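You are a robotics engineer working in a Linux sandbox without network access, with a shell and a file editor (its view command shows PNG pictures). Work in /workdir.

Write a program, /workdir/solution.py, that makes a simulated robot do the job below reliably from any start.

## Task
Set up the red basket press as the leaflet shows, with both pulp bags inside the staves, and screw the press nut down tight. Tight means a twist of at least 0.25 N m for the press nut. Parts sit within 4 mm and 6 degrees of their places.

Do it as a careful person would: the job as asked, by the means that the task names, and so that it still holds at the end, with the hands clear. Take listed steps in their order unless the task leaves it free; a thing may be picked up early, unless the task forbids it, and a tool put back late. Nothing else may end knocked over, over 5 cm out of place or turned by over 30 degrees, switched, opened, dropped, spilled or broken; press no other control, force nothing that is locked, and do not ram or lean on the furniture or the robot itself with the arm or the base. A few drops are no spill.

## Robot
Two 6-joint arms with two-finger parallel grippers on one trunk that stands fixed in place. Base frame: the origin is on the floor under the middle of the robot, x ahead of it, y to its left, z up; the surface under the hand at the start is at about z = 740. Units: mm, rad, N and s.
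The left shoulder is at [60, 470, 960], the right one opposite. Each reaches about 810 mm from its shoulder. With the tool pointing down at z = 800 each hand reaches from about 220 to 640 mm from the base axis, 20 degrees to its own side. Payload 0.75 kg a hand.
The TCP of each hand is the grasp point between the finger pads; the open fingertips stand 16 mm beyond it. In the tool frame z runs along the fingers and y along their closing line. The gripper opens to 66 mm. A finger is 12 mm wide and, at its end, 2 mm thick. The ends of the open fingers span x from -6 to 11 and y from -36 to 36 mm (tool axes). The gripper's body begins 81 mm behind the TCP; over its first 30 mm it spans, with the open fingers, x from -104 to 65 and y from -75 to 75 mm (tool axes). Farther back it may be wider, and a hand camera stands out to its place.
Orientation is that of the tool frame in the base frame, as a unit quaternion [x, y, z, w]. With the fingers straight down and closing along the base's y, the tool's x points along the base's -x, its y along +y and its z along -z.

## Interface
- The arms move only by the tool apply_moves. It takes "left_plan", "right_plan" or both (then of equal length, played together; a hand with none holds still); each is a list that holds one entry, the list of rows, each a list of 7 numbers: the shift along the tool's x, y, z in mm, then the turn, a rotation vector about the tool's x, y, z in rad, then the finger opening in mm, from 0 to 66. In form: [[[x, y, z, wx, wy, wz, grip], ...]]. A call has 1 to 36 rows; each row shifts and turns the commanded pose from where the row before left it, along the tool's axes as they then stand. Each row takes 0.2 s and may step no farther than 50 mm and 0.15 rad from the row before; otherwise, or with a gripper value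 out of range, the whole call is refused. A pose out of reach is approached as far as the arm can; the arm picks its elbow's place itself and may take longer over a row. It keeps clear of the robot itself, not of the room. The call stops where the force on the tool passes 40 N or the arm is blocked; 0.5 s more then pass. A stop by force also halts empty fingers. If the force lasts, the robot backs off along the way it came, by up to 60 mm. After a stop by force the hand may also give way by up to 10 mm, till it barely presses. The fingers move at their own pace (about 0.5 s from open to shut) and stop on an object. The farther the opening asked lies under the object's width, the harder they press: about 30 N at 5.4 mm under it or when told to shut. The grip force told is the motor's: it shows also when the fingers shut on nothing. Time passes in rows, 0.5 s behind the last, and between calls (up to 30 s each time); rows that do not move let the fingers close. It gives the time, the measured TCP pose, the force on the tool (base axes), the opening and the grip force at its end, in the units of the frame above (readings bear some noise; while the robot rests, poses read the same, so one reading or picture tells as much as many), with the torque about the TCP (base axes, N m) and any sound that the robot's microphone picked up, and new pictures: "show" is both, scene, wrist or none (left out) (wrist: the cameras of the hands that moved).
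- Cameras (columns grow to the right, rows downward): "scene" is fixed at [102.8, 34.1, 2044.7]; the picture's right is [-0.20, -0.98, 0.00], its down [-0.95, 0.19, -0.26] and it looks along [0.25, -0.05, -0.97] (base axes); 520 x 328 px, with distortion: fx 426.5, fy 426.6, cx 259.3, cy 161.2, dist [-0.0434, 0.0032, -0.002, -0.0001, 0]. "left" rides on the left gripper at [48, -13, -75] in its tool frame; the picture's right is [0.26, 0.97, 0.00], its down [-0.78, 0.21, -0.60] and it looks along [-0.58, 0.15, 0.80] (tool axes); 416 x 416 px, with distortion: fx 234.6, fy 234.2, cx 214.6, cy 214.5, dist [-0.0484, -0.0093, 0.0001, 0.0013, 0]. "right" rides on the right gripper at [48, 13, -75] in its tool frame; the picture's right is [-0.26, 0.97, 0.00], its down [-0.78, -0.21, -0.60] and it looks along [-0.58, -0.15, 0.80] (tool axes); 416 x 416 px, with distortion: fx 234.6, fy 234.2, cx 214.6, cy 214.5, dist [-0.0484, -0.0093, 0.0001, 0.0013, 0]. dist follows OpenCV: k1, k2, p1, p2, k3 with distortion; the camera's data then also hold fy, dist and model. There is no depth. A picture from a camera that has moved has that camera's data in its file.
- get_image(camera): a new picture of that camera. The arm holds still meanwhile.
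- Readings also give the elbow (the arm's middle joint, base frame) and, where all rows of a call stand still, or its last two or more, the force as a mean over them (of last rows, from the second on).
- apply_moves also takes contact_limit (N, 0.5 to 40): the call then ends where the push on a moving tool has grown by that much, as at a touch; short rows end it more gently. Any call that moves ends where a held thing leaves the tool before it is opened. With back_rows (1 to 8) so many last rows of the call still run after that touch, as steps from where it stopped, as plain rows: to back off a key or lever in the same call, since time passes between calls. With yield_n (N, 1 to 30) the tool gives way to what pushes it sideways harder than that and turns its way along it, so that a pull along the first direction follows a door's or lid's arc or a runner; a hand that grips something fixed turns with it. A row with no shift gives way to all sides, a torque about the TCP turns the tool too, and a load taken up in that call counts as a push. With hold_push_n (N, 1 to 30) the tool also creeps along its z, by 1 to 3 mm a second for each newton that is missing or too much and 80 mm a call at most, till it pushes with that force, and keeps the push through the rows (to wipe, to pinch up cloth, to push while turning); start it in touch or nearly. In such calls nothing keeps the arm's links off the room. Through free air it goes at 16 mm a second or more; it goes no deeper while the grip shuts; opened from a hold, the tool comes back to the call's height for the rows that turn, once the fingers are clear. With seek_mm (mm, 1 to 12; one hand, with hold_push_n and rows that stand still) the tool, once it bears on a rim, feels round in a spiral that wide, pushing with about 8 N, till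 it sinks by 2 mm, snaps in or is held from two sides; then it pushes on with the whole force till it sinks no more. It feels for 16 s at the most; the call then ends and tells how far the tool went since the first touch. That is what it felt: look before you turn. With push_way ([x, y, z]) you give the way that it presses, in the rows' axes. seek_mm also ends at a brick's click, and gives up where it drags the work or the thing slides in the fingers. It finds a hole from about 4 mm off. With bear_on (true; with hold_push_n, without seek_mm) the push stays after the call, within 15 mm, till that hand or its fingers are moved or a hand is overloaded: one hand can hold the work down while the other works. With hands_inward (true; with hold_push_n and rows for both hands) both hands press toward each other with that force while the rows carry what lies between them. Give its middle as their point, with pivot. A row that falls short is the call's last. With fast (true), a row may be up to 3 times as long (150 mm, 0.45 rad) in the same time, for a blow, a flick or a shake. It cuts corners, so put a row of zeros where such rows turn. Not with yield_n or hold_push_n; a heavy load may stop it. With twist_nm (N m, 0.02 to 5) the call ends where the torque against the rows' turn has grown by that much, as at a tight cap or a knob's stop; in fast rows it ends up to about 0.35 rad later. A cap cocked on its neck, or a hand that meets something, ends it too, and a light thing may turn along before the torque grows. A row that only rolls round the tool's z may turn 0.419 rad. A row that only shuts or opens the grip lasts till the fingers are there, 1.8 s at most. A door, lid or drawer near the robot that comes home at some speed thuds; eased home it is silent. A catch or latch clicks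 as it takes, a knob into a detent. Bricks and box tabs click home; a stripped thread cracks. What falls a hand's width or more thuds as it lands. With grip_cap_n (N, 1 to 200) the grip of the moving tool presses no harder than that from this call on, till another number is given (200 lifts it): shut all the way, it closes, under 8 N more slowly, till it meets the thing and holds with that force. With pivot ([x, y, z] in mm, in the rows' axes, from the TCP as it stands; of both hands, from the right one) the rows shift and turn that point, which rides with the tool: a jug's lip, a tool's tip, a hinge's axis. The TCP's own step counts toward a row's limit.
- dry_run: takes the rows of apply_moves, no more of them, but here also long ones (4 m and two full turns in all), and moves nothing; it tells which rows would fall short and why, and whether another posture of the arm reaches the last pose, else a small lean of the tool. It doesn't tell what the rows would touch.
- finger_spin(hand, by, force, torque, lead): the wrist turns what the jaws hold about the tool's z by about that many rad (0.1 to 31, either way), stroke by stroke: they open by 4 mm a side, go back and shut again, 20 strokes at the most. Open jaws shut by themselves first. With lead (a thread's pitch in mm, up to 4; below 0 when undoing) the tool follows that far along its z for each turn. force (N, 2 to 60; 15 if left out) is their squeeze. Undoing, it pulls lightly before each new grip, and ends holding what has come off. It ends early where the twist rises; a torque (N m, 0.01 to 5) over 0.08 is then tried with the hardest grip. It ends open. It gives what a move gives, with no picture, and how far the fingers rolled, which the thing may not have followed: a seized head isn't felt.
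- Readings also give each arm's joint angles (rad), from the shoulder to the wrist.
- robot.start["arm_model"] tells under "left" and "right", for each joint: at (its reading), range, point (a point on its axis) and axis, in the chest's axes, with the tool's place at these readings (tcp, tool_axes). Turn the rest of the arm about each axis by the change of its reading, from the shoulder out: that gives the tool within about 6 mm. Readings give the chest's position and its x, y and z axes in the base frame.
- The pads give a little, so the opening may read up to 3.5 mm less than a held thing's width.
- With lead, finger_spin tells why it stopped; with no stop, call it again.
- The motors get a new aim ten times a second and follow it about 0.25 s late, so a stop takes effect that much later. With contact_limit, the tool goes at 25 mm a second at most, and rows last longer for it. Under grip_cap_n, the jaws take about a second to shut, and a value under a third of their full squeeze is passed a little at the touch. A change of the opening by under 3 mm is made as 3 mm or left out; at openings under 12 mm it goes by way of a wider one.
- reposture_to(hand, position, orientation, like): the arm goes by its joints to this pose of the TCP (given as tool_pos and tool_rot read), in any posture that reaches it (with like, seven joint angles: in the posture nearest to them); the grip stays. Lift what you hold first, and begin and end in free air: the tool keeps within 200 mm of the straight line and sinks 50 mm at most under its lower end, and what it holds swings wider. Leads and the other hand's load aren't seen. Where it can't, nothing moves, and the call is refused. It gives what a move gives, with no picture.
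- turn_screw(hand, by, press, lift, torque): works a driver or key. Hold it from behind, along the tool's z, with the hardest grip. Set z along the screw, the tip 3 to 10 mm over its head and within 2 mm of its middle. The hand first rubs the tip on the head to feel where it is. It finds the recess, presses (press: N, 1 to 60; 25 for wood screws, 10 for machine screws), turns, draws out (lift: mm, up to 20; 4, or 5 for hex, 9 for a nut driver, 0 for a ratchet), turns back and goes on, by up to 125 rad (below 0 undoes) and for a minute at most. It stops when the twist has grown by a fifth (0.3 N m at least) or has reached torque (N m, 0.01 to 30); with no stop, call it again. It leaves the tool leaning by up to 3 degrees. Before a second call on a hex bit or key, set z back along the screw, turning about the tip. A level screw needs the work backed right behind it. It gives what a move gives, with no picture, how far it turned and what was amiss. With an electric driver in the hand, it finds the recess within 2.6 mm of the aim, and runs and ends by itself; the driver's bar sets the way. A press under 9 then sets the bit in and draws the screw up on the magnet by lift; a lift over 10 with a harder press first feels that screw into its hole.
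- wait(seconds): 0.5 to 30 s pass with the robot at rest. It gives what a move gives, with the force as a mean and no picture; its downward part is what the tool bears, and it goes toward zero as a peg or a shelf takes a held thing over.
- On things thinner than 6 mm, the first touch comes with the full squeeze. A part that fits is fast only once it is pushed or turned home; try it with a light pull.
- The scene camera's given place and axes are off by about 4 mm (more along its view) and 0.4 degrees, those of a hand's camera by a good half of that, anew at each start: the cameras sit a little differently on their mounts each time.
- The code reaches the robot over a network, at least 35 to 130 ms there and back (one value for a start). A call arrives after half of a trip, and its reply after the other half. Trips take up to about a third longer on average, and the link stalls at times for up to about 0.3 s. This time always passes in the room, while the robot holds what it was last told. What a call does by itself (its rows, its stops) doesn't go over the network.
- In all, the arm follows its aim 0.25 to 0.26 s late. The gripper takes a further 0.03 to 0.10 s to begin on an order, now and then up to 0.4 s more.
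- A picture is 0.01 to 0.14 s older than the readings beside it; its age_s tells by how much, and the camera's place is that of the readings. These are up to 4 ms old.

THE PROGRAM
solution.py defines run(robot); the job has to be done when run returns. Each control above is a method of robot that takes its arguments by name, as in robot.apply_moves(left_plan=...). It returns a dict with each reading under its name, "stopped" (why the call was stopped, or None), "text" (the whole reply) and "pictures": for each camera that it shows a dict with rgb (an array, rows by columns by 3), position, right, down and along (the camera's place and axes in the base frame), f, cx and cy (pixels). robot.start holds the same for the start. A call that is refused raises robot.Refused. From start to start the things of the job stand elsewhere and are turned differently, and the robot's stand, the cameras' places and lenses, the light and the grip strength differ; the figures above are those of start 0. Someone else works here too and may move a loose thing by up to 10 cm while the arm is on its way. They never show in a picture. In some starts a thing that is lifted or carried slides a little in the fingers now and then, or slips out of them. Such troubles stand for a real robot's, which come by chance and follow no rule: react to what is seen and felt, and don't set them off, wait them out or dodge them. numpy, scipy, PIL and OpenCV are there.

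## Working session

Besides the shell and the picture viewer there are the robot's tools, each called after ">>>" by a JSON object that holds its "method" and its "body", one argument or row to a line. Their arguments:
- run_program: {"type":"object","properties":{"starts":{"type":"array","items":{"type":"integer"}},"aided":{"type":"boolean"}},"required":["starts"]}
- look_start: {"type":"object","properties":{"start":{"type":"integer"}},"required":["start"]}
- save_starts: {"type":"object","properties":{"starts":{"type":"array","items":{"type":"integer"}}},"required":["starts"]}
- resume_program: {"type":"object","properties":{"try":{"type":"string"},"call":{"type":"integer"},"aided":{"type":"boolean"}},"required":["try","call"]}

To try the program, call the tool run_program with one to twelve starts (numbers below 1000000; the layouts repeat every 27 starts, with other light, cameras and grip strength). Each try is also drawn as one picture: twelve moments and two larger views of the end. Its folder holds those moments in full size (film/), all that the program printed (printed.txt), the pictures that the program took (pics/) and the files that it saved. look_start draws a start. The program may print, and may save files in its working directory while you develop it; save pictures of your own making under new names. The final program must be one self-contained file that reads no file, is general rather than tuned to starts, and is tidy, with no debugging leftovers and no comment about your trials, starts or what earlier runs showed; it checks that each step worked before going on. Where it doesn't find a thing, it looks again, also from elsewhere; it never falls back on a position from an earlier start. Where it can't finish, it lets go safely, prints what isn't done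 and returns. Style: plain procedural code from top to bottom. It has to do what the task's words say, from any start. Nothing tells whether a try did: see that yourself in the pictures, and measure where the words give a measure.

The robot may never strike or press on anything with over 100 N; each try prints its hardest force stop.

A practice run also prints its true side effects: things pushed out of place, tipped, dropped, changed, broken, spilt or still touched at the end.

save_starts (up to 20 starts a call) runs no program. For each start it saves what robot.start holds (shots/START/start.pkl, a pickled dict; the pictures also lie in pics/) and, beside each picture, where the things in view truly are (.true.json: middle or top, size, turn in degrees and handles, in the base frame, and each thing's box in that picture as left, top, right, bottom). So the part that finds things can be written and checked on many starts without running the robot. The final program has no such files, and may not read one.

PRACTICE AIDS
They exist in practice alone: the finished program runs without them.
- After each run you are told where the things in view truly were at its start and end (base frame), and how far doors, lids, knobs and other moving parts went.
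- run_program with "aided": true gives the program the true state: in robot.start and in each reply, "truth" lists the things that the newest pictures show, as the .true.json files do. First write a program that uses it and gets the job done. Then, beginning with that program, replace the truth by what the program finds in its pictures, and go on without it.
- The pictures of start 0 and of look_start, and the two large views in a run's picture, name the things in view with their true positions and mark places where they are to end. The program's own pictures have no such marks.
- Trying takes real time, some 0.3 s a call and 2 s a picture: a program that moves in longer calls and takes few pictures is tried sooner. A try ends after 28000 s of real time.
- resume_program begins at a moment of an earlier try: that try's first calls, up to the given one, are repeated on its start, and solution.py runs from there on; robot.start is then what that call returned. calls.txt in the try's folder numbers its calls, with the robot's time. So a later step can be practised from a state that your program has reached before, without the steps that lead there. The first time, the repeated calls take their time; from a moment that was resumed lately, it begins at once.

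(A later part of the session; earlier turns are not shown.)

```bash
cd /workdir; cat dev/src/7_grips.py
```

```text
# ---------------------------------------------------------------- grips

TILTS = np.arange(-40, 86, 5) * DEG
HANDOVER_COST, DETOUR_COST = 2.0, 7.0
NO_PLAN = dict(cost=np.inf)


def grip_set(kind, x, y, z, heading, tilt, cost, skew=0.0, widest=61):
    """Tool poses in the part's frame with the pads shut on it at these points, less those where the hand would meet the
    part. A skewed grip is turned off the part's faces, which lets a hand reach farther."""
    x, y, z, heading, tilt, cost, skew = np.broadcast_arrays(x, y, z, heading, tilt, cost, skew)
    T = shift(x, y, z) @ pointing(heading + skew, tilt) @ shift(*-PAD)
    x, y, z = np.moveaxis(apply(inverse(T), surface_points(KINDS[kind]['mesh']['quads'], 2.5)), -1, 0)
    back, front, recess = (np.interp(z, FINGER[:, 0], FINGER[:, k]) for k in (1, 2, 3))
    between = (x > back) & (x < front) & (np.abs(y) < 36) & (z < FINGER[-1, 0])
    high, low = np.where(between, y - recess, -36).max(1), np.where(between, y + recess, 36).min(1)
    T, fits = T @ shift(y=(high + low) / 2), high - low < widest
    for hand in HANDS:
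        centres, radii = hand_balls(hand, high - low + 3.5)
        fits &= (distance_to(KINDS[kind], apply(T, centres).reshape(-1, 3)).reshape(len(T), -1) - 1.2 * radii).min(1) > 0
    return some(dict(T=T, width=high - low, cost=cost, skew=skew), fits)


def some(grips, which):
    return {key: value[which] for key, value in grips.items()}


def joined(*sets):
    return {key: np.concatenate([grips[key] for grips in sets]) for key in sets[0]}


def stave_grips():
    """Across the faces or across the edges; at a stretch, with the very tips of the fingers."""
    narrow, tilt, depth = combinations([0, 1, 2], TILTS, [6, 10, 15, 22, 30, 45, 55])
    tips = narrow == 2
    cost = 3 * narrow + np.maximum(2 * (tilt - 0.2), 0) + 6 * np.maximum(0.1 - tilt, 0) + 0.6 * np.maximum(14 - depth, 0)
    grips = grip_set('stave', -5.0 * tips, 0, STAVE_LENGTH - depth, (narrow == 0) * PI / 2, tilt, np.where(tips & ((depth > 15) | (tilt < 0.6)), np.inf, cost))
    return some(grips, grips['cost'] < np.inf)


def bag_grips():
    """Across the flat and the round side, beside the middle, where the spindle will be."""
    def grips(tilts, offsets, skews):
        end, turned, tilt, offset, depth, skew = combinations([1, -1], [0, 1], tilts, offsets, [10, 15], skews)
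        cost = 0.4 * (offset - 14) + 2 * tilt + 0.3 * (15 - depth) + 2 * turned + 20 * skew
        return grip_set('bag', 26, end * offset, BAG_HEIGHT - depth, turned * PI - end * PI / 2, tilt * (1 - 2 * turned), cost, end * skew)
    return joined(grips(TILTS[8:-3], [14, 17, 20, 24], [0.0]), grips(TILTS[13:-3], [19, 24], [0.2, 0.35]))


def block_grips():
    skew, offset, tilt, height = combinations(0.2 * np.arange(-2, 3), [0, 22], TILTS[4:-2], [15, 19])
    cost = 2 * np.abs(tilt - 0.15) + 0.17 * (height - 15) + 0.1 * offset + 18 * np.abs(skew)
    return grip_set('block', 0, -offset, height, PI / 2, tilt, cost, skew)


def hoop_grips():
    side, tilt, depth = combinations([1, -1], TILTS[6:-3], [4, 7])
    return grip_set('hoop', 60.8, side * depth * np.sin(tilt), 22 - depth * np.cos(tilt), side * PI / 2, tilt,
                    3 * np.abs(tilt - 0.1) + 0.3 * (depth - 4), widest=15.5)


def middle_grips(kind, width, heights, heading=0.0):
    """Grips across a part's axis, with the pads at one of these heights, the best first."""
    tilt, k = combinations(TILTS[4:-2], range(len(heights)))
    return grip_set(kind, 0, 0, np.array(heights)[k], heading, tilt, 2 * np.abs(tilt - 0.15) + 0.7 * k, widest=width + 1.5)


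GRIPS = {'stave': stave_grips(), 'bag': bag_grips(), 'hoop': hoop_grips(), 'plate': middle_grips('plate', 40, [38, 42]),
         'block': block_grips(), 'washer': middle_grips('washer', 34, [4, 7, 10]),
         'nut': middle_grips('nut', 28, [19, 22, 24, 26], PI / 4)}
GIVING_GRIPS = some(dict(GRIPS['stave'], cost=0.3 * GRIPS['stave']['cost']), apply(GRIPS['stave']['T'], [PAD])[:, 0, 2] < STAVE_LENGTH - 40)


def variants(name, any_turn=False):
    """The turns that leave a part looking the same."""
    return spin('z', np.arange(0, 2 * PI - 0.01, PI / 12 if any_turn else kind_of(name)['period'] or PI / 12))


def strain(q):
    """A toll for a nearly straight elbow or wrist and for joints near their ends."""
    return 14 * np.maximum(0.95 - q[..., 2], 0) + 14 * np.maximum(0.6 - q[..., 4], 0) + 10 * np.maximum(0.15 - joint_room(q), 0)


def way_costs(hand, way, width, slack, but, least=1.5):
    """The cost of each of n ways (steps x n tool poses) for fingers that are open by slack, and shut at its first pose."""
    cost = np.where(reachable(hand, way).all(0), strain(joints_for(hand, way)).max(0), np.inf)
    room = np.where(cost < np.inf, np.inf, least)
    for T, extra in [(way[0], 0)] + [(step, slack) for step in way]:
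        k = room > least
        room[k] = np.minimum(room[k], hand_room(hand, T[k], np.minimum(width[k] + extra, 66), but))
    return cost + np.where(room > least, 0.25 * np.maximum(7 - room, 0) ** 2, np.inf)


def best_of(cost, turns):
    """For each grip, the least of its costs over the part's turns, and that turn."""
    cost = cost.reshape(len(turns), -1)
    return cost.min(0), turns[cost.argmin(0)]


def cheapest(plans):
    return min([NO_PLAN, *plans], key=lambda plan: plan['cost'])


def hover_height(name, at, T):
    """How far above these tool poses the fingers are well clear of a part that lies at that pose."""
    return apply(at, kind_of(name)['points'])[:, 2].max() + 26 - apply(T, [PAD])[..., 0, 2]


def holder(name):
    return THINGS[name]['parent'] if THINGS[name]['parent'] in HANDS and name in parts() else None


def grips_for(hand, name, grips, at=None):
    """Those of the grips in which this hand can pick the part up, each with the turn of the part's frame that it is
    meant for; of a part that is held, the grip that it is held in."""
    if at is None and holder(name):
        held = dict(T=inverse(THINGS[name]['T']), width=ARMS[holder(name)]['held width'], cost=0.0, skew=0.0, start=np.eye(4))
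        return some({key: np.array([value]) for key, value in held.items()}, np.array([holder(name) == hand]))
    at, turns = where(name) if at is None else at, variants(name)
    T = (at @ turns[:, None] @ grips['T']).reshape(-1, 4, 4)
    way = shift(z=np.outer([0, 0.3, 0.6, 1], hover_height(name, at, T))) @ T
    cost, start = best_of(way_costs(hand, way, np.tile(grips['width'], len(turns)), 14, [name]), turns)
    return some(dict(grips, cost=grips['cost'] + cost, start=start), cost < np.inf)


def grips_to(hand, name, grips, goal, way, least=1.5):
    """Those of the grips in which this hand can set the part down by way of poses in the goal's frame, each with the
    part's turn there."""
    turns = variants(name, name == 'nut')
    T = goal @ way[:, None] @ (turns[:, None] @ grips['T']).reshape(-1, 4, 4)
    cost, turn = best_of(way_costs(hand, T, np.tile(grips['width'], len(turns)), 6, [name], least), turns)
    return some(dict(grips, cost=grips['cost'] + cost, turn=turn), cost < np.inf)


def picks_of(name):
    return {hand: grips_for(hand, name, GRIPS[name.split()[0]]) for hand in HANDS}


def direct_plan(name, picks, goal, way):
    """The cheapest way for one hand, given the grips in which each can pick the part up, to take it to the goal."""
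    placings = {hand: grips_to(hand, name, picks[hand], goal, way, -1 if holder(name) else 1.5) for hand in HANDS}
    return cheapest(dict(some(grips, grips['cost'].argmin()), name=name, hand=hand) for hand, grips in placings.items() if len(grips['T']))


def hands_apart(giver, give, taker, take, gap):
    """The clearance between two hands at these poses, and as either of them backs off."""
    (a, ra), (b, rb) = hand_balls(giver, gap), hand_balls(taker, gap)
    a, b = apply(give, a), apply(take, b)
    backs = np.r_[np.outer([0, 20, 45], take[:3, 2]), -np.outer([20, 45], give[:3, 2])]
    return min((cdist(a + back, b) - ra[:, None] - rb).min() for back in backs)


def meeting_pose(name, giver, give, take):
    """A pose in the air at which one hand can pass the part to the other."""
    x, y, z, yaw, lean, roll = RANDOM.uniform([300, -80, 900, -PI, -0.8, -0.5], [470, 120, 1000, PI, 0.8, 0.5], (4000, 6)).T
    poses = shift(x, y, z) @ spin('z', yaw) @ spin('x', lean) @ spin('y', roll)
    cost, joints = 1.5 * (np.abs(lean) + np.abs(roll)) + (z - 900) / 100, {}
    for hand, grip in ((giver, give), (OTHER[giver], take)):
        way = poses @ grip @ shift(z=np.array([[0.0], [-55]]))
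        joints[hand] = q = joints_for(hand, way)
        cost = cost + np.where(reachable(hand, way).all(0), strain(q).max(0) + 0.4 * np.abs(q[0, :, 3:]).sum(1), np.inf)
    for k in np.argsort(cost)[:20]:
        (a, ra), (b, rb) = arm_balls(giver, joints[giver][0, k]), arm_balls(OTHER[giver], joints[OTHER[giver]][1, k])
        apart = (norm(a[:, None] - b, axis=2) - ra[:, None] - rb).min()
        if cost[k] < np.inf and apart > 12 and min(arm_room(h, joints[h][:, k], [OTHER[h], name]).min() for h in HANDS) > 25:
            return poses[k]
    return None


def handover_plan(name, goal, way, giver):
    """The cheapest way for one hand to take a stave by its middle and the other to take it on to the goal."""
    gives, takes, turns = grips_for(giver, name, GIVING_GRIPS), grips_to(OTHER[giver], name, GRIPS['stave'], goal, way), variants(name)
    i, k, t = combinations(np.arange(len(gives['T'])), np.arange(len(takes['T'])), np.arange(len(turns)))
    give, take = inverse(turns)[t] @ gives['T'][i], takes['T'][k]
    facing = (give[:, :3, 2] * take[:, :3, 2]).sum(1)
    cost = HANDOVER_COST + gives['cost'][i] + takes['cost'][k] + 6 * np.maximum(facing, 0) ** 2
    pairs = [j for j in np.argsort(cost) if facing[j] < 0.5][:500]
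    rooms = [hands_apart(giver, give[j], OTHER[giver], take[j], 30) for j in pairs]
    for total, j in sorted((cost[j] + 0.3 * max(18 - room, 0), j) for j, room in zip(pairs, rooms) if room > 7)[:60:5]:
        meeting = meeting_pose(name, giver, give[j], take[j])
        if meeting is not None:
            return dict(some(gives, i[j]), cost=total, name=name, hand=giver, meeting=meeting,
                        take=dict(some(takes, k[j]), start=turns[t[j]]))
    return NO_PLAN


def free_spots(name):
    """Poses on the table round the base at which the part would have room, the roomier ones first."""
    x, y, yaw = RANDOM.uniform([-165, -330, -PI], [60, 330, PI], (1200, 3)).T
    spots = shift(where('base')[0, 3] + x, where('base')[1, 3] + y, TABLE) @ spin('z', yaw) @ shift(*-kind_of(name)['middle'][:2])
    points = apply(spots, kind_of(name)['points'][::4])
    room = clearance(points.reshape(-1, 3), [name, 'table']).reshape(len(spots), -1).min(1)
    return [spots[k] for k in np.argsort(-np.minimum(room, 45), kind='stable') if room[k] > 18]


def detour_plan(name, goal=None, way=None):
    """The cheapest way to a spot on the table from which the part can be taken on to the goal in a new grip."""
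    def shortlist(grips):
        return some(grips, np.argsort(grips['cost'])[:120:2])
    picks, best = {hand: shortlist(grips) for hand, grips in picks_of(name).items()}, NO_PLAN
    onward = [] if goal is None else [(hand, shortlist(grips_to(hand, name, GRIPS[name.split()[0]], goal, way))) for hand in HANDS]
    least = sum(min([grips['cost'].min(initial=np.inf) for _, grips in choice], default=0) for choice in (picks.items(), onward))
    for count, spot in enumerate(free_spots(name)[:250] if least < np.inf else []):
        then = min([grips_for(hand, name, grips, spot)['cost'].min(initial=np.inf) for hand, grips in onward], default=0)
        if then + DETOUR_COST < best['cost']:
            plan = direct_plan(name, picks, spot, shift(z=[0, 15, 35]))
            best = cheapest([best, dict(plan, spot=spot, cost=plan['cost'] + then + DETOUR_COST)])
        if best['cost'] < DETOUR_COST + least + 1 + count / 10:
            break
    return best


def best_plan(names, goal, way):
    """Which of the parts to take to the goal, and how; the earlier ones are preferred."""
    plans = []
    for count, name in enumerate(names):
        plans.append(direct_plan(name, picks_of(name), goal, way))
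        if name in STAVES and plans[-1]['cost'] > HANDOVER_COST + 1.5:
            plans += [handover_plan(name, goal, way, giver) for giver in HANDS]
        if name in STAVES and cheapest(plans)['cost'] < 6 + 2 * count:
            break
    if cheapest(plans)['cost'] > DETOUR_COST + (14 if names[0] in STAVES else 5):
        plans += [detour_plan(name, goal, way) for name in names[:2]]
    require(cheapest(plans) is not NO_PLAN, f'no hand can bring the {names[0]} to its place')
    return cheapest(plans)
```

```bash
cd /workdir; cat dev/src/8_handling.py
```

```text
# ---------------------------------------------------------------- picking up and setting down

def grip_spread(name, along, turn):
    """The covariance of a held part that may have slid between the pads or, in a skewed grip, turned to face them.
    A stave's flat faces keep it from canting."""
    pad, cant = inverse(THINGS[name]['T']) @ shift(*PAD), 0.012 * (name not in STAVES)
    return (spread([along, 20 * cant, along, cant, turn, cant], pad)
            + spread([0, 0, 0, 0, 0, 3 * turn * ARMS[holder(name)]['skew']], shift(*pad[:3, 3])))


def observe_held(view, name):
    """Observes a held part, which may have kept still in the fingers or slid."""
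    kept, slid = (measure(view, name, grip_spread(name, *sd)) for sd in ((0.8, 0.025), (4, 0.15)))
    fit = slid if convincing(slid) and (not convincing(kept) or slid['match'] > kept['match'] + 0.03) else kept
    if convincing(fit):
        accept(fit)
    return convincing(fit)


def take_hold(hand, name, grip):
    """Shuts the fingers on the part, which they centre."""
    if norm(miss_of(hand, where(name) @ grip['T'])) > 2:
        settle(hand, where(name) @ grip['T'], tries=2)
    off = to_twist(shift(*-PAD) @ inverse(where(hand)) @ where(name) @ grip['T'] @ shift(*PAD))
    require(norm(off[:3]) < 6, f'the fingers did not get round the {name}')
    set_grip(hand, 0, grip_cap_n=15 if name in BAGS else 200)
    log('  shut', hand, name, ARMS[hand]['gap'], grip['width'], off, NOW['reply'][hand + '_grasp_force'])  #D
    short = grip['width'] - 1.5 - ARMS[hand]['gap']
    require(-4.5 < short < 4.5 + (name == 'block') * (grip['width'] - 36), f'the fingers did not shut on the {name}')
    pad = shift(*apply(grip['T'], PAD))
    squared = pad @ spin('z', grip['skew'] * (short > 4.5)) @ inverse(pad)
    put(name, hand, shift(*PAD) @ from_twist(off * [1, 0, 1, 0, 1, 0]) @ shift(*-PAD) @ inverse(grip['T']) @ squared, np.zeros((6, 6)))
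    ARMS[hand].update({'held width': ARMS[hand]['gap'], 'skew': grip['skew']})
    loosen(name, grip_spread(name, 1.5, 0.03) + spread([0, 0.25, 0, 0.007, 0, 0.007], grip['T'] @ shift(*PAD)))


def pick(plan):
    """Looks at the part from above its grip, takes it and lifts it."""
    hand, name = plan['hand'], plan['name']
    relabel(name, plan['start'])
    above = shift(z=hover_height(name, where(name), where(name) @ plan['T']))
    travel(hand, joints_for(hand, above @ where(name) @ plan['T']), grip=min(plan['width'] + 14, 66))
    view = look(hand)
    require(observe(view, name) or THINGS[name]['parent'] == 'rack' and 'rack' in view['bearings'], f'the {name} is not where it was')
    settle(hand, shift(z=-8) @ above @ where(name) @ plan['T'], within=2)
    descend(hand, where(name) @ plan['T'], 7)
    take_hold(hand, name, plan)
    glide(hand, above @ where(hand))
    if name not in STAVES:
        observe_held(look(hand), name)


def hand_over(plan):
    """Passes the part to the other hand in the air."""
    name, giver, taker, take = plan['name'], plan['hand'], OTHER[plan['hand']], plan['take']
    back = shift(z=-55)
    relabel(name, take['start'])
    carry(name, plan['meeting'])
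    travel(taker, joints_for(taker, where(name) @ take['T'] @ back), grip=take['width'] + 22)
    require(observe_held(look(taker), name), f'the {name} is not in the hand as it was')
    glide(taker, where(name) @ take['T'])
    take_hold(taker, name, take)
    set_grip(giver, ARMS[giver]['held width'] + 22)
    glide(giver, where(giver) @ back)


def tool_pose_for(name, T):
    """Where the hand has to be for the part that it holds to be at T."""
    return T @ inverse(THINGS[name]['T'])


def carry(name, T):
    travel(holder(name), joints_for(holder(name), tool_pose_for(name, T)))


def poise(name, T, within, tries):
    """Settles a held part so that its foot is where the pose T has it."""
    settle(holder(name), tool_pose_for(name, T), THINGS[name]['T'][:3, 3], within, tries)


def let_go(name, parent, T, cov, wider=8):
    """Opens the fingers a little and lifts them clear of a part that should then have the pose T."""
    hand = holder(name)
    put(name, parent, T, cov)
    set_grip(hand, ARMS[hand]['held width'] + wider)
    glide(hand, shift(z=max(hover_height(name, where(name), where(hand)) + 5, 25)) @ where(hand))
    require(observe(look(hand), name) or inspect(name), f'the {name} is not where it was let go')


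def set_down(plan):
    """Stands a held part on the table."""
    name, T = plan['name'], plan['spot'] @ plan['turn']
    carry(name, shift(z=35) @ T)
    require(observe_held(look(holder(name)), name), f'the {name} is not in the hand as it was')
    poise(name, shift(z=8) @ T, 2, 2)
    descend(holder(name), tool_pose_for(name, shift(z=-2) @ T))
    let_go(name, 'table', T, table_spread(name, T, 4, 0.06))


# ---------------------------------------------------------------- setting a part into the press

# For each kind: how far above its seat it meets what it goes into or onto, how deep it is felt in, how far above
# the seat it is let go, and poses on its way there, the last one first.
SEATING = {'bag': (26, 8, 3, shift([0, 0, 15], 0, [3, 32, 48])), 'stave': (26, 8, 9, shift([0, 0, 0, 10], 0, [12, 22, 36, 48])),
           'hoop': (19, 5, 19, shift(z=[16, 25, 50, 85])), 'plate': (90, 8, 4, shift(z=[6, 40, 70, 105])),
           'block': (40, 8, 4, shift(z=[4, 25, 55])), 'washer': (16, 6, 6, shift(z=[6, 30])),
           'nut': (10, 0, 0, np.r_[spin('z', np.array([0, -20, -40]) * DEG), shift(z=[25])])}
SEATING = {kind: dict(zip(('mouth', 'depth', 'drop', 'way'), entry)) for kind, entry in SEATING.items()}
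# One attempt after the other is aimed so far off (x, y, degrees of yaw).
AIMS = [(0, 0, 0), (0, -1, 0), (0, 1, 0), (0, 0, 0), (1, -2.5, 0), (-1, 2.5, 0), (0, 0, 2.5), (0, 0, -2.5), (-2, -1, 0), (2, 1, 0),
        (0, 4, 0), (0, -4, 0), (0, 1.5, -2.5), (0, -1.5, 2.5), (-2.5, 2, 0), (2.5, -2, 0)]


def off_seat(name, seat):
    """How far a part's foot is beside and above a seat on the base, and by what angle it leans."""
    T = inverse(where('base') @ seat) @ where(name)
    return norm(T[:2, 3]), T[2, 3], np.arccos(min(T[2, 2], 1))


def sits(name, seat):
    beside, above, lean = off_seat(name, seat)
    return not holder(name) and beside < 4 and abs(above) < (12.5 if name == 'nut' else 8) and lean < 6 * DEG


def doubt_of(name):
    """The covariance of a part's foot beside the base."""
    H = where(name)[:3, :3] @ relative(name, 'base')[1][:3]
    return H @ NOW['cov'] @ H.T


def sight(name, enough, slid=0.5):
    """Looks at a held part over the base, with the other hand's camera too, till its place is known well enough."""
    hand = holder(name)
    observe(look(hand), name, grip_spread(name, slid, 0.03 * slid))
    for _ in range(2):
        state('sighted')  #D
        if np.sqrt(np.trace(doubt_of(name)[:2, :2])) < enough:
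            break
        view = look_at(OTHER[hand], apply(where(name), kind_of(name)['marks']), 150, but=[name], doubt=doubt_of(name))
        if view and observe(view, name):
            enough = max(enough, 0.6)


def feel_in(name, seat, turn, mouth, depth):
    """Lowers a held part this deep into or onto something whose mouth lies so far above the seat. It touches lightly
    and stirs; if it does not go in, it is lifted, looked at and aimed a little differently."""
    hand = holder(name)

    def height():
        return off_seat(name, seat)[1] - mouth

    poise(name, where('base') @ seat @ shift(z=mouth + 10) @ turn, 2.5, 1)
    for attempt, (x, y, yaw) in enumerate(islice(NOW['aims'], 3)):
        poise(name, where('base') @ seat @ shift(z=mouth + 6) @ turn, 2, 2)
        sight(name, 0.75 * (attempt < 2), 1.0 if attempt else 0.5)
        aim = where('base') @ seat @ shift(x, y, mouth + 3) @ spin('z', yaw * DEG)
        poise(name, aim @ turn, 0.55, 4)
        state('poised')  #D
        stalls = 0
        for push in range(7):
            start = height()
            descend(hand, shift(z=-3.5 if push else -5 - start) @ where(hand))
            state('pushed')  #D
            if height() > -4.5 and push < 3:
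                stir(hand, THINGS[name]['T'][:3, 3], 3 + min(push, 1), aim[:3, 3])
                state('stirred')  #D
            if height() < -depth:
                return
            stalls = stalls + 1 if push and start - height() < 1.2 else 0
            if stalls > (height() < -2.5):
                break
        glide(hand, shift(z=12 - height()) @ where(hand))
    raise Trouble(f'the {name} would not go in')


def set_in(name, seat, turn):
    """Takes a part that is held over its seat down into it and lets it go."""
    hand, fit = holder(name), SEATING[name.split()[0]]
    glide(hand, tool_pose_for(name, where('base') @ seat @ shift(z=fit['mouth'] + 15) @ turn))
    feel_in(name, seat, turn, fit['mouth'], fit['depth'])
    rest = off_seat(name, seat)[1] - fit['drop']
    if rest > 15:
        glide(hand, tool_pose_for(name, where('base') @ seat @ shift(z=fit['drop']) @ turn), 6)
    elif rest > 2:
        descend(hand, shift(z=-rest) @ where(hand))
    state('down')  #D
    play = 0.4 if name in STAVES else 1.5
    let_go(name, 'base', seat @ turn, spread([play, play, 0.5, 0.02, 0.02, 0.04]))
    state('seated')  #D


# ---------------------------------------------------------------- the nut

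NUT_SEAT, PITCH = 180.0, 1.75


def turning_grips(firm):
    """Across the hub or two opposite balls; for a firm twist the hand stands behind the balls, so that they wedge."""
    balls = grip_set('nut', 0, 0, 13.7, 0, TILTS[8:-3], 2 * np.abs(TILTS[8:-3] - 0.3) + (0 if firm else 4))
    balls['T'] = spin('z', 18 * DEG * firm) @ balls['T'] @ shift(z=4)
    hub = dict(GRIPS['nut'], cost=1.5 * GRIPS['nut']['cost'] + 6 * firm)
    return joined(*[dict(grips, T=turn @ grips['T']) for turn in variants('nut') for grips in (balls, hub)])


def start_nut(seat, turn):
    """Presses the held nut on the spindle's end and turns it onto the thread."""
    hand = holder('nut')
    poise('nut', where('base') @ seat @ shift(z=20) @ turn, 2.5, 1)
    poise('nut', where('base') @ seat @ shift(z=16) @ turn, 2, 2)
    sight('nut', 0.4)
    poise('nut', where('base') @ seat @ shift(z=13) @ turn, 0.55, 4)
    state('poised')  #D
    descend(hand, shift(z=8.5 - off_seat('nut', seat)[1]) @ where(hand))
    descend(hand, shift(z=-4) @ where(hand))
    stir(hand, THINGS['nut']['T'][:3, 3], 2, apply(where('base'), seat[:3, 3]))
    state('stirred')  #D
    turns = spin('z', -np.arange(10, 91, 10) * DEG) @ turn
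    way = tool_pose_for('nut', where('base') @ seat @ shift(z=7.5) @ turns)
    easy = way_costs(hand, shift(z=np.array([[0], [25]])) @ way, np.full(len(way), 28.0), 18, ['nut'], 0) < 6
    turns = turns[:max(np.cumprod(easy).sum(), 4)]
    follow(hand, joints_for(hand, way[:len(turns)]), 15)
    state('turned')  #D
    let_go('nut', 'base', seat @ shift(z=10) @ turns[-1], spread([1, 1, 2, 0.04, 0.04, 0.08]), 18)
    state('seated')  #D


def nut_height():
    return THINGS['nut']['T'][2, 3]


def watch_nut(hand):
    """Looks at the nut, which can only have turned on its thread."""
    view, sd, fits = look(hand), [0.4, 0.4, 1.5, 0.01, 0.01, 0.1], []
    for T in shift(z=nut_height()) @ spin('z', yaw_of(THINGS['nut']['T']) + np.array([0, 1, -1, 2, -2, 3]) * PI / 12):
        put('nut', 'base', T, spread(sd))
        fit = measure(view, 'nut')
        fits += [dict(fit, T=T)] if convincing(fit) else []
        if fits and fits[0]['match'] > 0.72:
            break
    if fits:
        fit = max(fits, key=lambda fit: fit['match'] - 0.003 * fit['surprise'])
        put('nut', 'base', fit['T'], spread(sd))
        accept(fit)
    require(fits or inspect('nut', spread([0, 0, 0, 0, 0, 0.3])), 'the nut is not on the spindle')
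    log('NUT', to_twist(THINGS['nut']['T']) * [1, 1, 1, 57.3, 57.3, 57.3])  #D


def turning_plan(firm):
    """The hand, grip and sweep for the next stroke at the nut: a long one while it runs freely, else a firm one."""
    grips, plans = turning_grips(firm), []
    for hand in HANDS:
        cost = 0
        for sweep in np.arange(0, 16 if firm else 91, 15) * DEG:
            way = (where('nut') @ spin('z', -sweep) @ shift(z=[0, 25]))[:, None] @ grips['T']
            cost = np.maximum(cost, way_costs(hand, way, grips['width'], 38, ['nut'], 0) + 2 * parked(hand))
            total = grips['cost'] + cost + (8 * (PI / 2 - sweep) if sweep else np.inf)
            plans.append(dict(some(dict(grips, cost=total), total.argmin()), hand=hand, sweep=sweep))
    require(cheapest(plans) is not NO_PLAN, 'no hand can turn the nut')
    p = cheapest(plans); log('TURNING', p['hand'], 'cost %.1f tilt %d w %d sweep %d' % (p['cost'], np.arccos(-p['T'][2, 2]) / DEG, p['width'], p['sweep'] / DEG + .5), joints_for(p['hand'], where('nut') @ p['T']))  #D
    return cheapest(plans)


def stroke(plan, firm):
    """Grips the nut from just above and turns it. Tells whether the twist rose to its limit with the nut in the fingers."""
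    hand, T = plan['hand'], where('nut') @ plan['T']
    settle(hand, shift(z=16) @ T, within=1.2)
    descend(hand, T, 5)
    set_grip(hand, 0)
    turns = where('base') @ spin('z', -np.linspace(0, plan['sweep'] + 0.1 * firm, 11)[1:]) @ inverse(where('base'))
    follow(hand, joints_for(hand, turns @ where(hand)), 30, twist_nm=0.55 if firm else 0.35)
    stopped, held = NOW['reply']['stopped'] or '', abs(ARMS[hand]['gap'] - plan['width']) < 6
    turned = yaw_of(where(hand) @ inverse(T))
    log('STROKE', round(turned / DEG), held, ARMS[hand]['gap'], NOW['reply'][hand + '_torque'], stopped[:70])  #D
    THINGS['nut']['T'] = shift(z=PITCH * turned / (2 * PI)) @ THINGS['nut']['T'] @ spin('z', turned)
    set_grip(hand, 66)
    glide(hand, shift(z=26) @ where(hand), 25)
    return held and 'torque' in stopped


def screw_down():
    """Turns the nut from grip to grip till it bears on the washer and gives no more under a firm twist."""
    heights, firm = [], False
    while len(heights) < 8 or heights[-8] - heights[-1] > 0.3:
        plan = turning_plan(firm)
        hand, planned = plan['hand'], where('nut')
        park(OTHER[hand])
        travel(hand, joints_for(hand, shift(z=32) @ planned @ plan['T']), grip=66)
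        watch_nut(hand)
        heights.append(nut_height())
        before = where('nut')
        if abs(yaw_of(inverse(planned) @ before)) > 10 * DEG:
            continue
        resisted = stroke(plan, firm)
        if resisted:
            watch_nut(hand)
            if firm and nut_height() < NUT_SEAT + 1.5 and abs(yaw_of(inverse(before) @ where('nut'))) < 5 * DEG:
                return
        firm = resisted and nut_height() < NUT_SEAT + 1.5
    raise Trouble('the nut does not go down its thread and get tight')
```

```bash
cd /workdir; cat dev/src/9_run.py; cat dev/m6.py; cat dev/trace.py; cat dev/build.py
```

```text
# ---------------------------------------------------------------- the job

SOCKETS = spin('z', np.arange(12) * PI / 6) @ shift(SOCKET_RADIUS, 0, FLOOR)


def socket_order():
    """An order in which the hand has room at every socket, found by taking the full ring apart in thought."""
    def cost(k):
        return min(grips_to(hand, f'stave in {k}', GRIPS['stave'], where('base') @ SOCKETS[k], SEATING['stave']['way'])['cost'].min(initial=np.inf)
                   + HANDOVER_COST * far for far, hand in enumerate(by_nearness(middle_of('rack'))))
    for k in range(12):
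        put(f'stave in {k}', 'base', SOCKETS[k], np.zeros((6, 6)))
    costs, order = {k: cost(k) for k in range(12)}, []
    while costs:
        k = min(costs, key=costs.get)
        log('  socket', k, costs[k])  #D
        del costs[k]
        forget(f'stave in {k}')
        order.insert(0, k)
        costs.update({j: cost(j) for j in ((k - 1) % 12, (k + 1) % 12) if j in costs})
    return order


def candidates(names):
    """The parts to choose from: one in hand, else one astray, else the rack's staves from its outer side on."""
    names = [name for name in names if name not in NOW['seated']]
    side = SHOULDER[by_nearness(middle_of('rack'))[0]][1]
    return ([name for name in names if holder(name)] or [name for name in names if THINGS[name]['parent'] != 'rack']
            or sorted(names, key=lambda name: abs(where(name)[1, 3] - side) + 0.1 * where(name)[0, 3]))


def advance(names, seat):
    """Does the next thing that brings one of these parts to the seat. Tells whether it now sits there."""
    for name in [name for name in candidates(names) if sits(name, seat)]:
        NOW['seated'].append(name)
        return True
    way = SEATING[names[0].split()[0]]['way']
    plan = best_plan(candidates(names), where('base') @ seat, way)
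    name = NOW['at work on'] = plan['name']
    brief(plan)  #D
    if not holder(name):
        pick(plan)
    elif 'take' in plan:
        hand_over(plan)
    elif 'spot' in plan:
        set_down(plan)
    else:
        before = THINGS[name]['T']
        NOW.update(job=(name, seat, plan['turn']))  #D
        carry(name, where('base') @ seat @ way[-1] @ plan['turn'])
        require(observe_held(look(holder(name)), name), f'the {name} is not in the hand as it was')
        if norm(to_twist(inverse(before) @ THINGS[name]['T'])[3:]) < 0.07:
            start_nut(seat, plan['turn']) if name == 'nut' else set_in(name, seat, plan['turn'])
    return False


def recover():
    """Frees the hands after a mishap and finds out where the part at work is now."""
    name = NOW['at work on']
    last = middle_of(name)
    for hand in HANDS:
        if holder(name) == hand:
            set_grip(hand, 0)
            if ARMS[hand]['gap'] < ARMS[hand]['held width'] - 5:
                forget(name)
        if holder(name) != hand and ARMS[hand]['grip'] == 0:
            set_grip(hand, ARMS[hand]['gap'] + 14)
    for hand in sorted(HANDS, key=lambda hand: hand == holder(name)):
        withdraw(hand)
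    if holder(name):
        return
    name = 'rack' if THINGS[name]['parent'] == 'rack' else name
    if name in parts() and inspect(name, spread([3, 3, 3, 0.05, 0.05, 0.1])):
        return
    forget(name)
    NOW['unknown up to'] = TABLE + 75
    near = np.repeat(last[:2], 2) + [-130, 130, -130, 130]
    locate(name, [np.clip(near, np.repeat(WORKSPACE[::2], 2), np.repeat(WORKSPACE[1::2], 2)), WORKSPACE])
    NOW['unknown up to'] = 0


def persist(step, *arguments):
    """Repeats a step till it tells that it is done, recovering from mishaps."""
    mishaps, NOW['aims'] = 0, cycle(AIMS)
    for _ in range(30):
        try:
            if step(*arguments) is not False:
                return
        except (Trouble, NOW['robot'].Refused) as trouble:
            mishaps += 1
            mishap(trouble)  #D
            require(mishaps < 7, str(trouble))
            recover()
    raise Trouble('it took too many attempts')


def steps():
    """The steps of the leaflet: what each is called, and what does it."""
    for side, yaw in (('far', 0), ('near', PI)):
        yield f'the {side} pulp bag', advance, BAGS, spin('z', yaw) @ shift(z=FLOOR)
    for count, k in enumerate(socket_order()):
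        yield f'stave {count + 1} of 12', advance, STAVES, SOCKETS[k]
    for name, z in (('hoop', 121), ('plate', 100), ('block', 150), ('washer', 174), ('nut', NUT_SEAT)):
        yield f'the {name}', advance, [name], shift(z=z)
    yield 'screwing the nut down tight', screw_down


def begin(robot):
    begin_beliefs(robot.start)
    NOW.update({'robot': robot, 'unknown up to': TABLE + 170, 'seated': [], 'at work on': 'base'})
    for arm in ARMS.values():
        arm.update(aim=arm['q'], grip=66.0, sense=None)


def stand_back():
    """Sets down whatever is still held and takes both hands clear."""
    for hand in HANDS:
        name = held_by(hand)
        with suppress(Trouble, NOW['robot'].Refused):
            withdraw(hand)
            plan = detour_plan(name) if name else NO_PLAN
            if plan is not NO_PLAN:
                set_down(plan)
    for hand in HANDS:
        with suppress(Trouble, NOW['robot'].Refused):
            set_grip(hand, max(ARMS[hand]['grip'], ARMS[hand]['gap'] + 10))
            for name in children(hand):
                forget(name)
            withdraw(hand)
            park(hand)


def run(robot):
    begin(robot)
    label = 'finding the parts'
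    try:
        survey()
        checkpoint('survey')  #D
        for label, *step in steps():
            log('STEP', label)  #D
            persist(*step)
            checkpoint('step')  #D
        print('The press is set up and its nut is tight.')
    except (Trouble, robot.Refused) as trouble:
        log('GAVE UP', trouble)  #D
        print(f'Not done: {label} and all that follows, because {trouble}.')
    stand_back()
main = run
def run(robot): traced(robot, main)
import pickle, os, time, copy, gzip
np.set_printoptions(precision=2, suppress=True, linewidth=170)
TRACE = dict(file=None, calls=0, fits=[])
def log(*a):
    if TRACE['file']: print(*a, file=TRACE['file'], flush=True)
def trace_fit(view, name, fit):
    if fit is None: log('   fit', view['name'], name, None); return
    log('   fit', view['name'], name, 'n=%d sh=%.2f m=%.2f s=%.1f' % (fit['count'], fit['share'], fit['match'], fit['surprise']), fit['twist'] * [1, 1, 1, 57.3, 57.3, 57.3], 'sw %.2f' % TRACE['edges'][3][6], '' if convincing(fit) else 'NO')
    TRACE['fits'].append((TRACE['calls'], view['name'], name, fit['uv'].astype(np.float32), convincing(fit)))
def trace_edges(samples, found, residual, x): TRACE['edges'] = (samples, found, residual, x)
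def trace_search(view, name, T, fit, merit):
    TRACE.setdefault('search', []).append((view['name'], name, T, fit['match'], fit['count'], merit, fit['uv']))
def trace_move(hand, rows, options, reply):
    a = ARMS[hand]
    log('   move#%d' % TRACE['calls'], hand, len(rows), 'lag', ((a['aim'] - a['q']) * 1000).round(1), 'at', where(hand)[:3, 3].round(1), 'F', np.array(reply[hand + '_ft_force']), 'gap', reply[hand + '_finger_gap'], options or '', ('STOP ' + str(reply['stopped'])) if reply['stopped'] else '')
class Tap:
    def __init__(s, robot): s.robot = robot; s.start = robot.start; s.Refused = robot.Refused; s.log = []
    def __getattr__(s, name):
        def call(**k):
            r = getattr(s.robot, name)(**k); TRACE['calls'] += 1
            s.log.append((TRACE['calls'], name, k, {a: b for a, b in r.items() if a != 'pictures'}))
            if r.get('pictures'): checkpoint('pic', r); log('  picture #%d' % TRACE['calls'], list(r['pictures']))
            t = r.get('text', '')
            if name != 'apply_moves' and name != 'get_image' or 'sound' in t or 'heard' in t: log('   text:', ' | '.join(l for l in t.splitlines() if not l.startswith(('left_', 'right_', 'chest', 't:'))))
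            return r
        return call
def checkpoint(tag, reply=None):
    now = {k: v for k, v in NOW.items() if k not in ('robot', 'reply', 'cov', 'views', 'aims')}
    pics = {k: dict(p, rgb=None) for k, p in reply['pictures'].items()} if reply else None
    with gzip.open('ck/%s%04d.gz' % (tag, TRACE['calls']), 'wb', 1) as f: pickle.dump((THINGS, ARMS, now, NOW['cov'] if tag != 'pic' else NOW['cov'].astype(np.float32), pics, TRACE['calls']), f)
    if tag != 'pic': log('CHECKPOINT', tag, TRACE['calls'])
def restore(path):
    t, a, n, cov, pics, calls = pickle.load(gzip.open(path))
    THINGS.clear(); THINGS.update(t); ARMS.clear(); ARMS.update(a); NOW.update(n, cov=cov.astype(float)); TRACE['calls'] = calls
    return pics
def traced(robot, main):
    os.makedirs('ck', exist_ok=True); TRACE.update(file=open('log.txt', 'w'), calls=0, fits=[]); tap = Tap(robot); t0 = time.time(); c0 = time.process_time()
    try: main(tap)
    except Exception:
        import traceback; log(traceback.format_exc()); print(traceback.format_exc()[-600:])
    finally:
        log('END calls', TRACE['calls'], 'real %.0f cpu %.0f' % (time.time() - t0, time.process_time() - c0)); checkpoint('end')
        pickle.dump((tap.log, TRACE['fits']), open('calls.pkl', 'wb'))
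def resume(robot, path):
    restore('/workdir/runs/' + path); NOW.update(robot=robot); note_readings(robot.start)
    for a in ARMS.values(): a.setdefault('sense', None); a.setdefault('skew', 0.0)
def brief(plan):
    t = lambda g: 't%d z%d w%d' % (round(np.arccos(-g['T'][2, 2]) / DEG * -np.sign(g['T'][2, 0] + 1e-9)), round(apply(g['T'], PAD)[2]), g['width']) + (' skew %d' % round(g['skew'] / DEG) if g['skew'] else '')
    log('PLAN', '#%d' % TRACE['calls'], plan['name'], plan['hand'], 'held' if holder(plan['name']) else 'pick', 'cost %.1f' % plan['cost'], t(plan), *(('-> hand-over', t(plan['take'])) if 'take' in plan else ()), *(('-> spot', plan['spot'][:2, 3].round()) if 'spot' in plan else ()))
def mishap(trouble):
    log('MISHAP', '#%d' % TRACE['calls'], trouble); checkpoint('mishap'); TRACE.setdefault('mishaps', []).append('#%d %s' % (TRACE['calls'], str(trouble)[:70]))
def state(tag):
    name, seat, turn = NOW['job']; v = to_twist(inverse(where('base') @ seat) @ where(name) @ inverse(turn))
    H = relative(name, 'base')[1]
    log('== ', tag, (v * [1, 1, 1, 57.3, 57.3, 57.3]).round(1), 'sd', np.sqrt(np.diag(H @ NOW['cov'] @ H.T)) * [1, 1, 1, 57.3, 57.3, 57.3])
"""usage: build.py [final] [main.py]  -> solution.py (dev build keeps #D lines and adds dev/trace.py)"""
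import sys,glob,re
final='final' in sys.argv[1:];extra=[a for a in sys.argv[1:] if a.endswith('.py')]
def source(final=False,extra=()):
    s=''.join(open(f).read() for f in sorted(glob.glob('/workdir/dev/src/*.py')))
    if final: return ''.join(l for l in s.splitlines(True) if not l.rstrip().endswith('#D'))
    return s+'\n\n'+open('/workdir/dev/trace.py').read()+''.join('\n\n'+open(f).read() for f in extra)
if __name__=='__main__':
    s=source(final,extra);compile(s,'solution.py','exec');open('/workdir/solution.py','w').write(s);print(len(s.splitlines()),'lines')
```

```bash
cd /workdir; export OMP_NUM_THREADS=1 OPENBLAS_NUM_THREADS=1; python dev/build.py dev/m6.py; cat dev/st.py; cat dev/lg.sh; cat dev/lay.py | head -30; python dev/lay.py 2>/dev/null | head -40
```

```text
2044 lines
"""st.py RUN : one line per start: aims per step (letters: hand; H hand-over, T table; ! mishap)"""
import sys,glob,re
for d in sorted(glob.glob('/workdir/runs/%s*'%sys.argv[1]),key=lambda d:int(d.split('start')[-1])):
    L=open(d+'/log.txt').read(); out=[]
    for b in L.split('\nSTEP ')[1:]:
        lab=b.split('\n')[0]; hands=re.findall(r'PLAN \S+ .*?(left|right) held',b)
        k='' if 'stave' in lab else lab.split()[-1][:2]+':'
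        if 'screwing' in lab: out.append('screw:%d'%b.count('STROKE')+'!'*b.count('MISHAP')); continue
        if 'tightening' in lab: out.append('wrench:%d'%b.count('WRENCH')+'!'*b.count('MISHAP')); continue
        out.append(k+(hands[-1][0] if hands else '')+'H'*len(re.findall(r'held.*hand-over',b))+'T'*len(re.findall(r'held.*spot',b))+str(len(re.findall(r'== +poised',b)))+'!'*b.count('MISHAP'))
    print(d.split('start')[-1].rjust(3),' '.join(out),'|',*re.findall(r'GAVE UP (.{0,50})',L),'CRASH'*('Traceback' in L))
#!/bin/bash
# lg.sh RUN [pattern] : short log
grep -v "move#.*gap [0-9.]*  $" /workdir/runs/$1*/log.txt | grep -E "${2:-.}" | sed 's/  */ /g; s/\[ /[/g; s/ \]/]/g' | cut -c1-${W:-150}
"""layouts from survey checkpoints"""
exec(open('/workdir/dev/dl.py').read())
def layout(s):
    for pat in ('runs/03[1-9]*_start%d/ck/survey*.gz'%s,'runs/0[4-9]*_start%d/ck/survey*.gz'%s,'runs/030_start%d/ck/end*.gz'%s,'runs/032_start%d/ck/end*.gz'%s):
        f=sorted(glob.glob('/workdir/'+pat))
        if f: return f[-1]
if __name__=='__main__' and len(sys.argv)==1:
  for s in range(27):
    f=layout(s)
    if not f: print(s,'-'); continue
    restore(f); print('%2d'%s,' '.join('%s(%d,%d%s)'%(n[:2],*middle_of(n)[:2],',%d'%(yaw_of(where(n))/DEG) if n[:2] in('ba','bl','ra') and n!='base' else '') for n in ['base','leaflet','rack']+LOOSE if n in THINGS))
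 0 ba(489,-51) le(744,-166) ra(509,218,-4) ho(561,-226) pl(393,-205) ba(469,77,-75) ba(312,-54,39) nu(345,-391) wa(350,-305) bl(548,-397,69)
1 -
 2 ba(547,55) le(762,-59) ra(551,279,-3) ho(551,-160) pl(401,-179) ba(353,-8,103) ba(358,123,-47) nu(412,-316) wa(490,-306) bl(588,-322,134)
 3 ba(488,-3) le(745,-133) ra(564,256,22) ho(503,-188) pl(341,-215) ba(334,-90,34) ba(325,111,-101) nu(287,-330) wa(433,-340) bl(577,-372,147)
 4 ba(485,-47) le(760,-154) ra(444,189,20) ho(554,-257) pl(346,-269) ba(322,-106,-170) ba(368,10,-43) nu(346,-378) wa(460,-410) bl(591,-394,84)
 5 ba(480,-51) le(718,-195) ra(404,214,-4) ho(501,-242) pl(331,-247) ba(286,-112,-165) ba(305,24,-170) wa(450,-359)
 6 ba(533,-46) le(750,-45) ra(500,219,-5) ho(552,-257) pl(352,-203) ba(374,-14,-28) ba(332,236,-179) nu(386,-382) wa(478,-403) bl(571,-412,121)
 7 ba(488,-47) le(730,-134) ra(436,224,-9) ho(498,-279) pl(302,-249) ba(323,-7,149) ba(340,-119,35) nu(361,-351) bl(615,-396,106)
 8 ba(489,-4) le(712,-37) ra(531,275,3) ho(438,-205) pl(279,-217) ba(354,137,62) ba(275,3,161) bl(581,-323,157)
 9 ba(490,-4) le(746,-28) ra(495,277,19) ho(482,-222) pl(311,-250) ba(306,-12,-1) ba(269,244,-163) nu(346,-388) wa(537,-361) bl(725,-368,-12)
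10 ba(488,-52) le(725,-64) ra(430,205,-23) ho(527,-291) pl(358,-199) ba(335,-87,98) ba(276,16,161) nu(332,-319) wa(451,-413) bl(589,-429,133)
11 ba(491,-102) le(737,-163) ra(473,183,8) ho(542,-274) pl(341,-260) ba(323,-374,83) ba(315,-120,-58) nu(297,-493) wa(506,-390) bl(741,-464,124)
12 ba(483,-98) le(746,-247) ra(395,136,2) ho(517,-263) pl(337,-296) ba(356,-189,107) ba(296,-56,113) nu(344,-465) wa(448,-445) bl(538,-454,60)
13 ba(587,0) le(850,-105) ra(505,229,-5) ho(639,-166) pl(479,-202) ba(418,61,93) ba(407,-24,-12) nu(446,-337) wa(544,-301) bl(687,-360,93)
14 ba(489,-147) le(745,-212) ra(458,79,9) ho(534,-318) pl(338,-374) ba(287,138,-7) ba(310,-160,148) nu(286,-498) wa(363,-488) bl(462,-514,24)
15 ba(537,45) le(796,-18) ra(435,234,-4) ho(585,-141) pl(365,-304) ba(355,-36,116) ba(344,58,-75) nu(425,-180) wa(473,-297) bl(588,-296,120)
16 ba(534,-149) le(750,-170) ra(445,106,-2) ho(573,-302) pl(381,-358) ba(425,-57,-13) ba(358,-208,-90) nu(341,-513) wa(457,-483) bl(630,-454,59)
17 ba(490,4) le(727,5) ra(446,259,0) ho(525,-161) pl(337,-286) ba(326,71,-59) ba(318,-109,-62) nu(418,-414) wa(556,-376) bl(704,-348,36)
18 ba(489,2) le(764,-81) ra(504,268,30) ho(535,-164) pl(313,-202) ba(340,-71,-102) ba(308,67,9) nu(332,-356) wa(458,-357) bl(653,-372,6)
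19 ba(489,100) le(739,-51) ra(527,365,29) ho(526,-86) pl(339,-51) ba(273,180,178) ba(358,179,123) nu(291,-252) wa(471,-229) bl(479,-310,94)
20 ba(485,-102) le(745,-139) ra(473,178,-18) ho(530,-294) pl(330,-353) ba(319,4,109) ba(297,-174,127) wa(482,-499) bl(703,-429,150)
21 ba(535,59) le(785,4) ra(504,321,3) ho(519,-168) pl(372,-171) ba(378,-33,-139) ba(358,121,71) nu(401,-294) wa(486,-282) bl(699,-316,71)
22 -
23 -
24 ba(540,46) le(773,-128) ra(543,320,-21) ho(564,-124) pl(347,-181) ba(396,113,139) ba(353,-3,-84) nu(389,-308) wa(603,-273) bl(526,-357,73)
25 ba(483,-5) le(726,-116) ra(399,260,-8) ho(513,-164) pl(332,-176) ba(590,119,-17) ba(322,88,89) nu(593,-403) wa(450,-362) bl(564,-314,68)
26 ba(532,-153) le(774,-306) ra(498,110,-21) ho(582,-386) pl(387,-350) ba(351,-88,80) ba(355,-192,-41) nu(339,-510) wa(510,-539) bl(609,-257,93)
```

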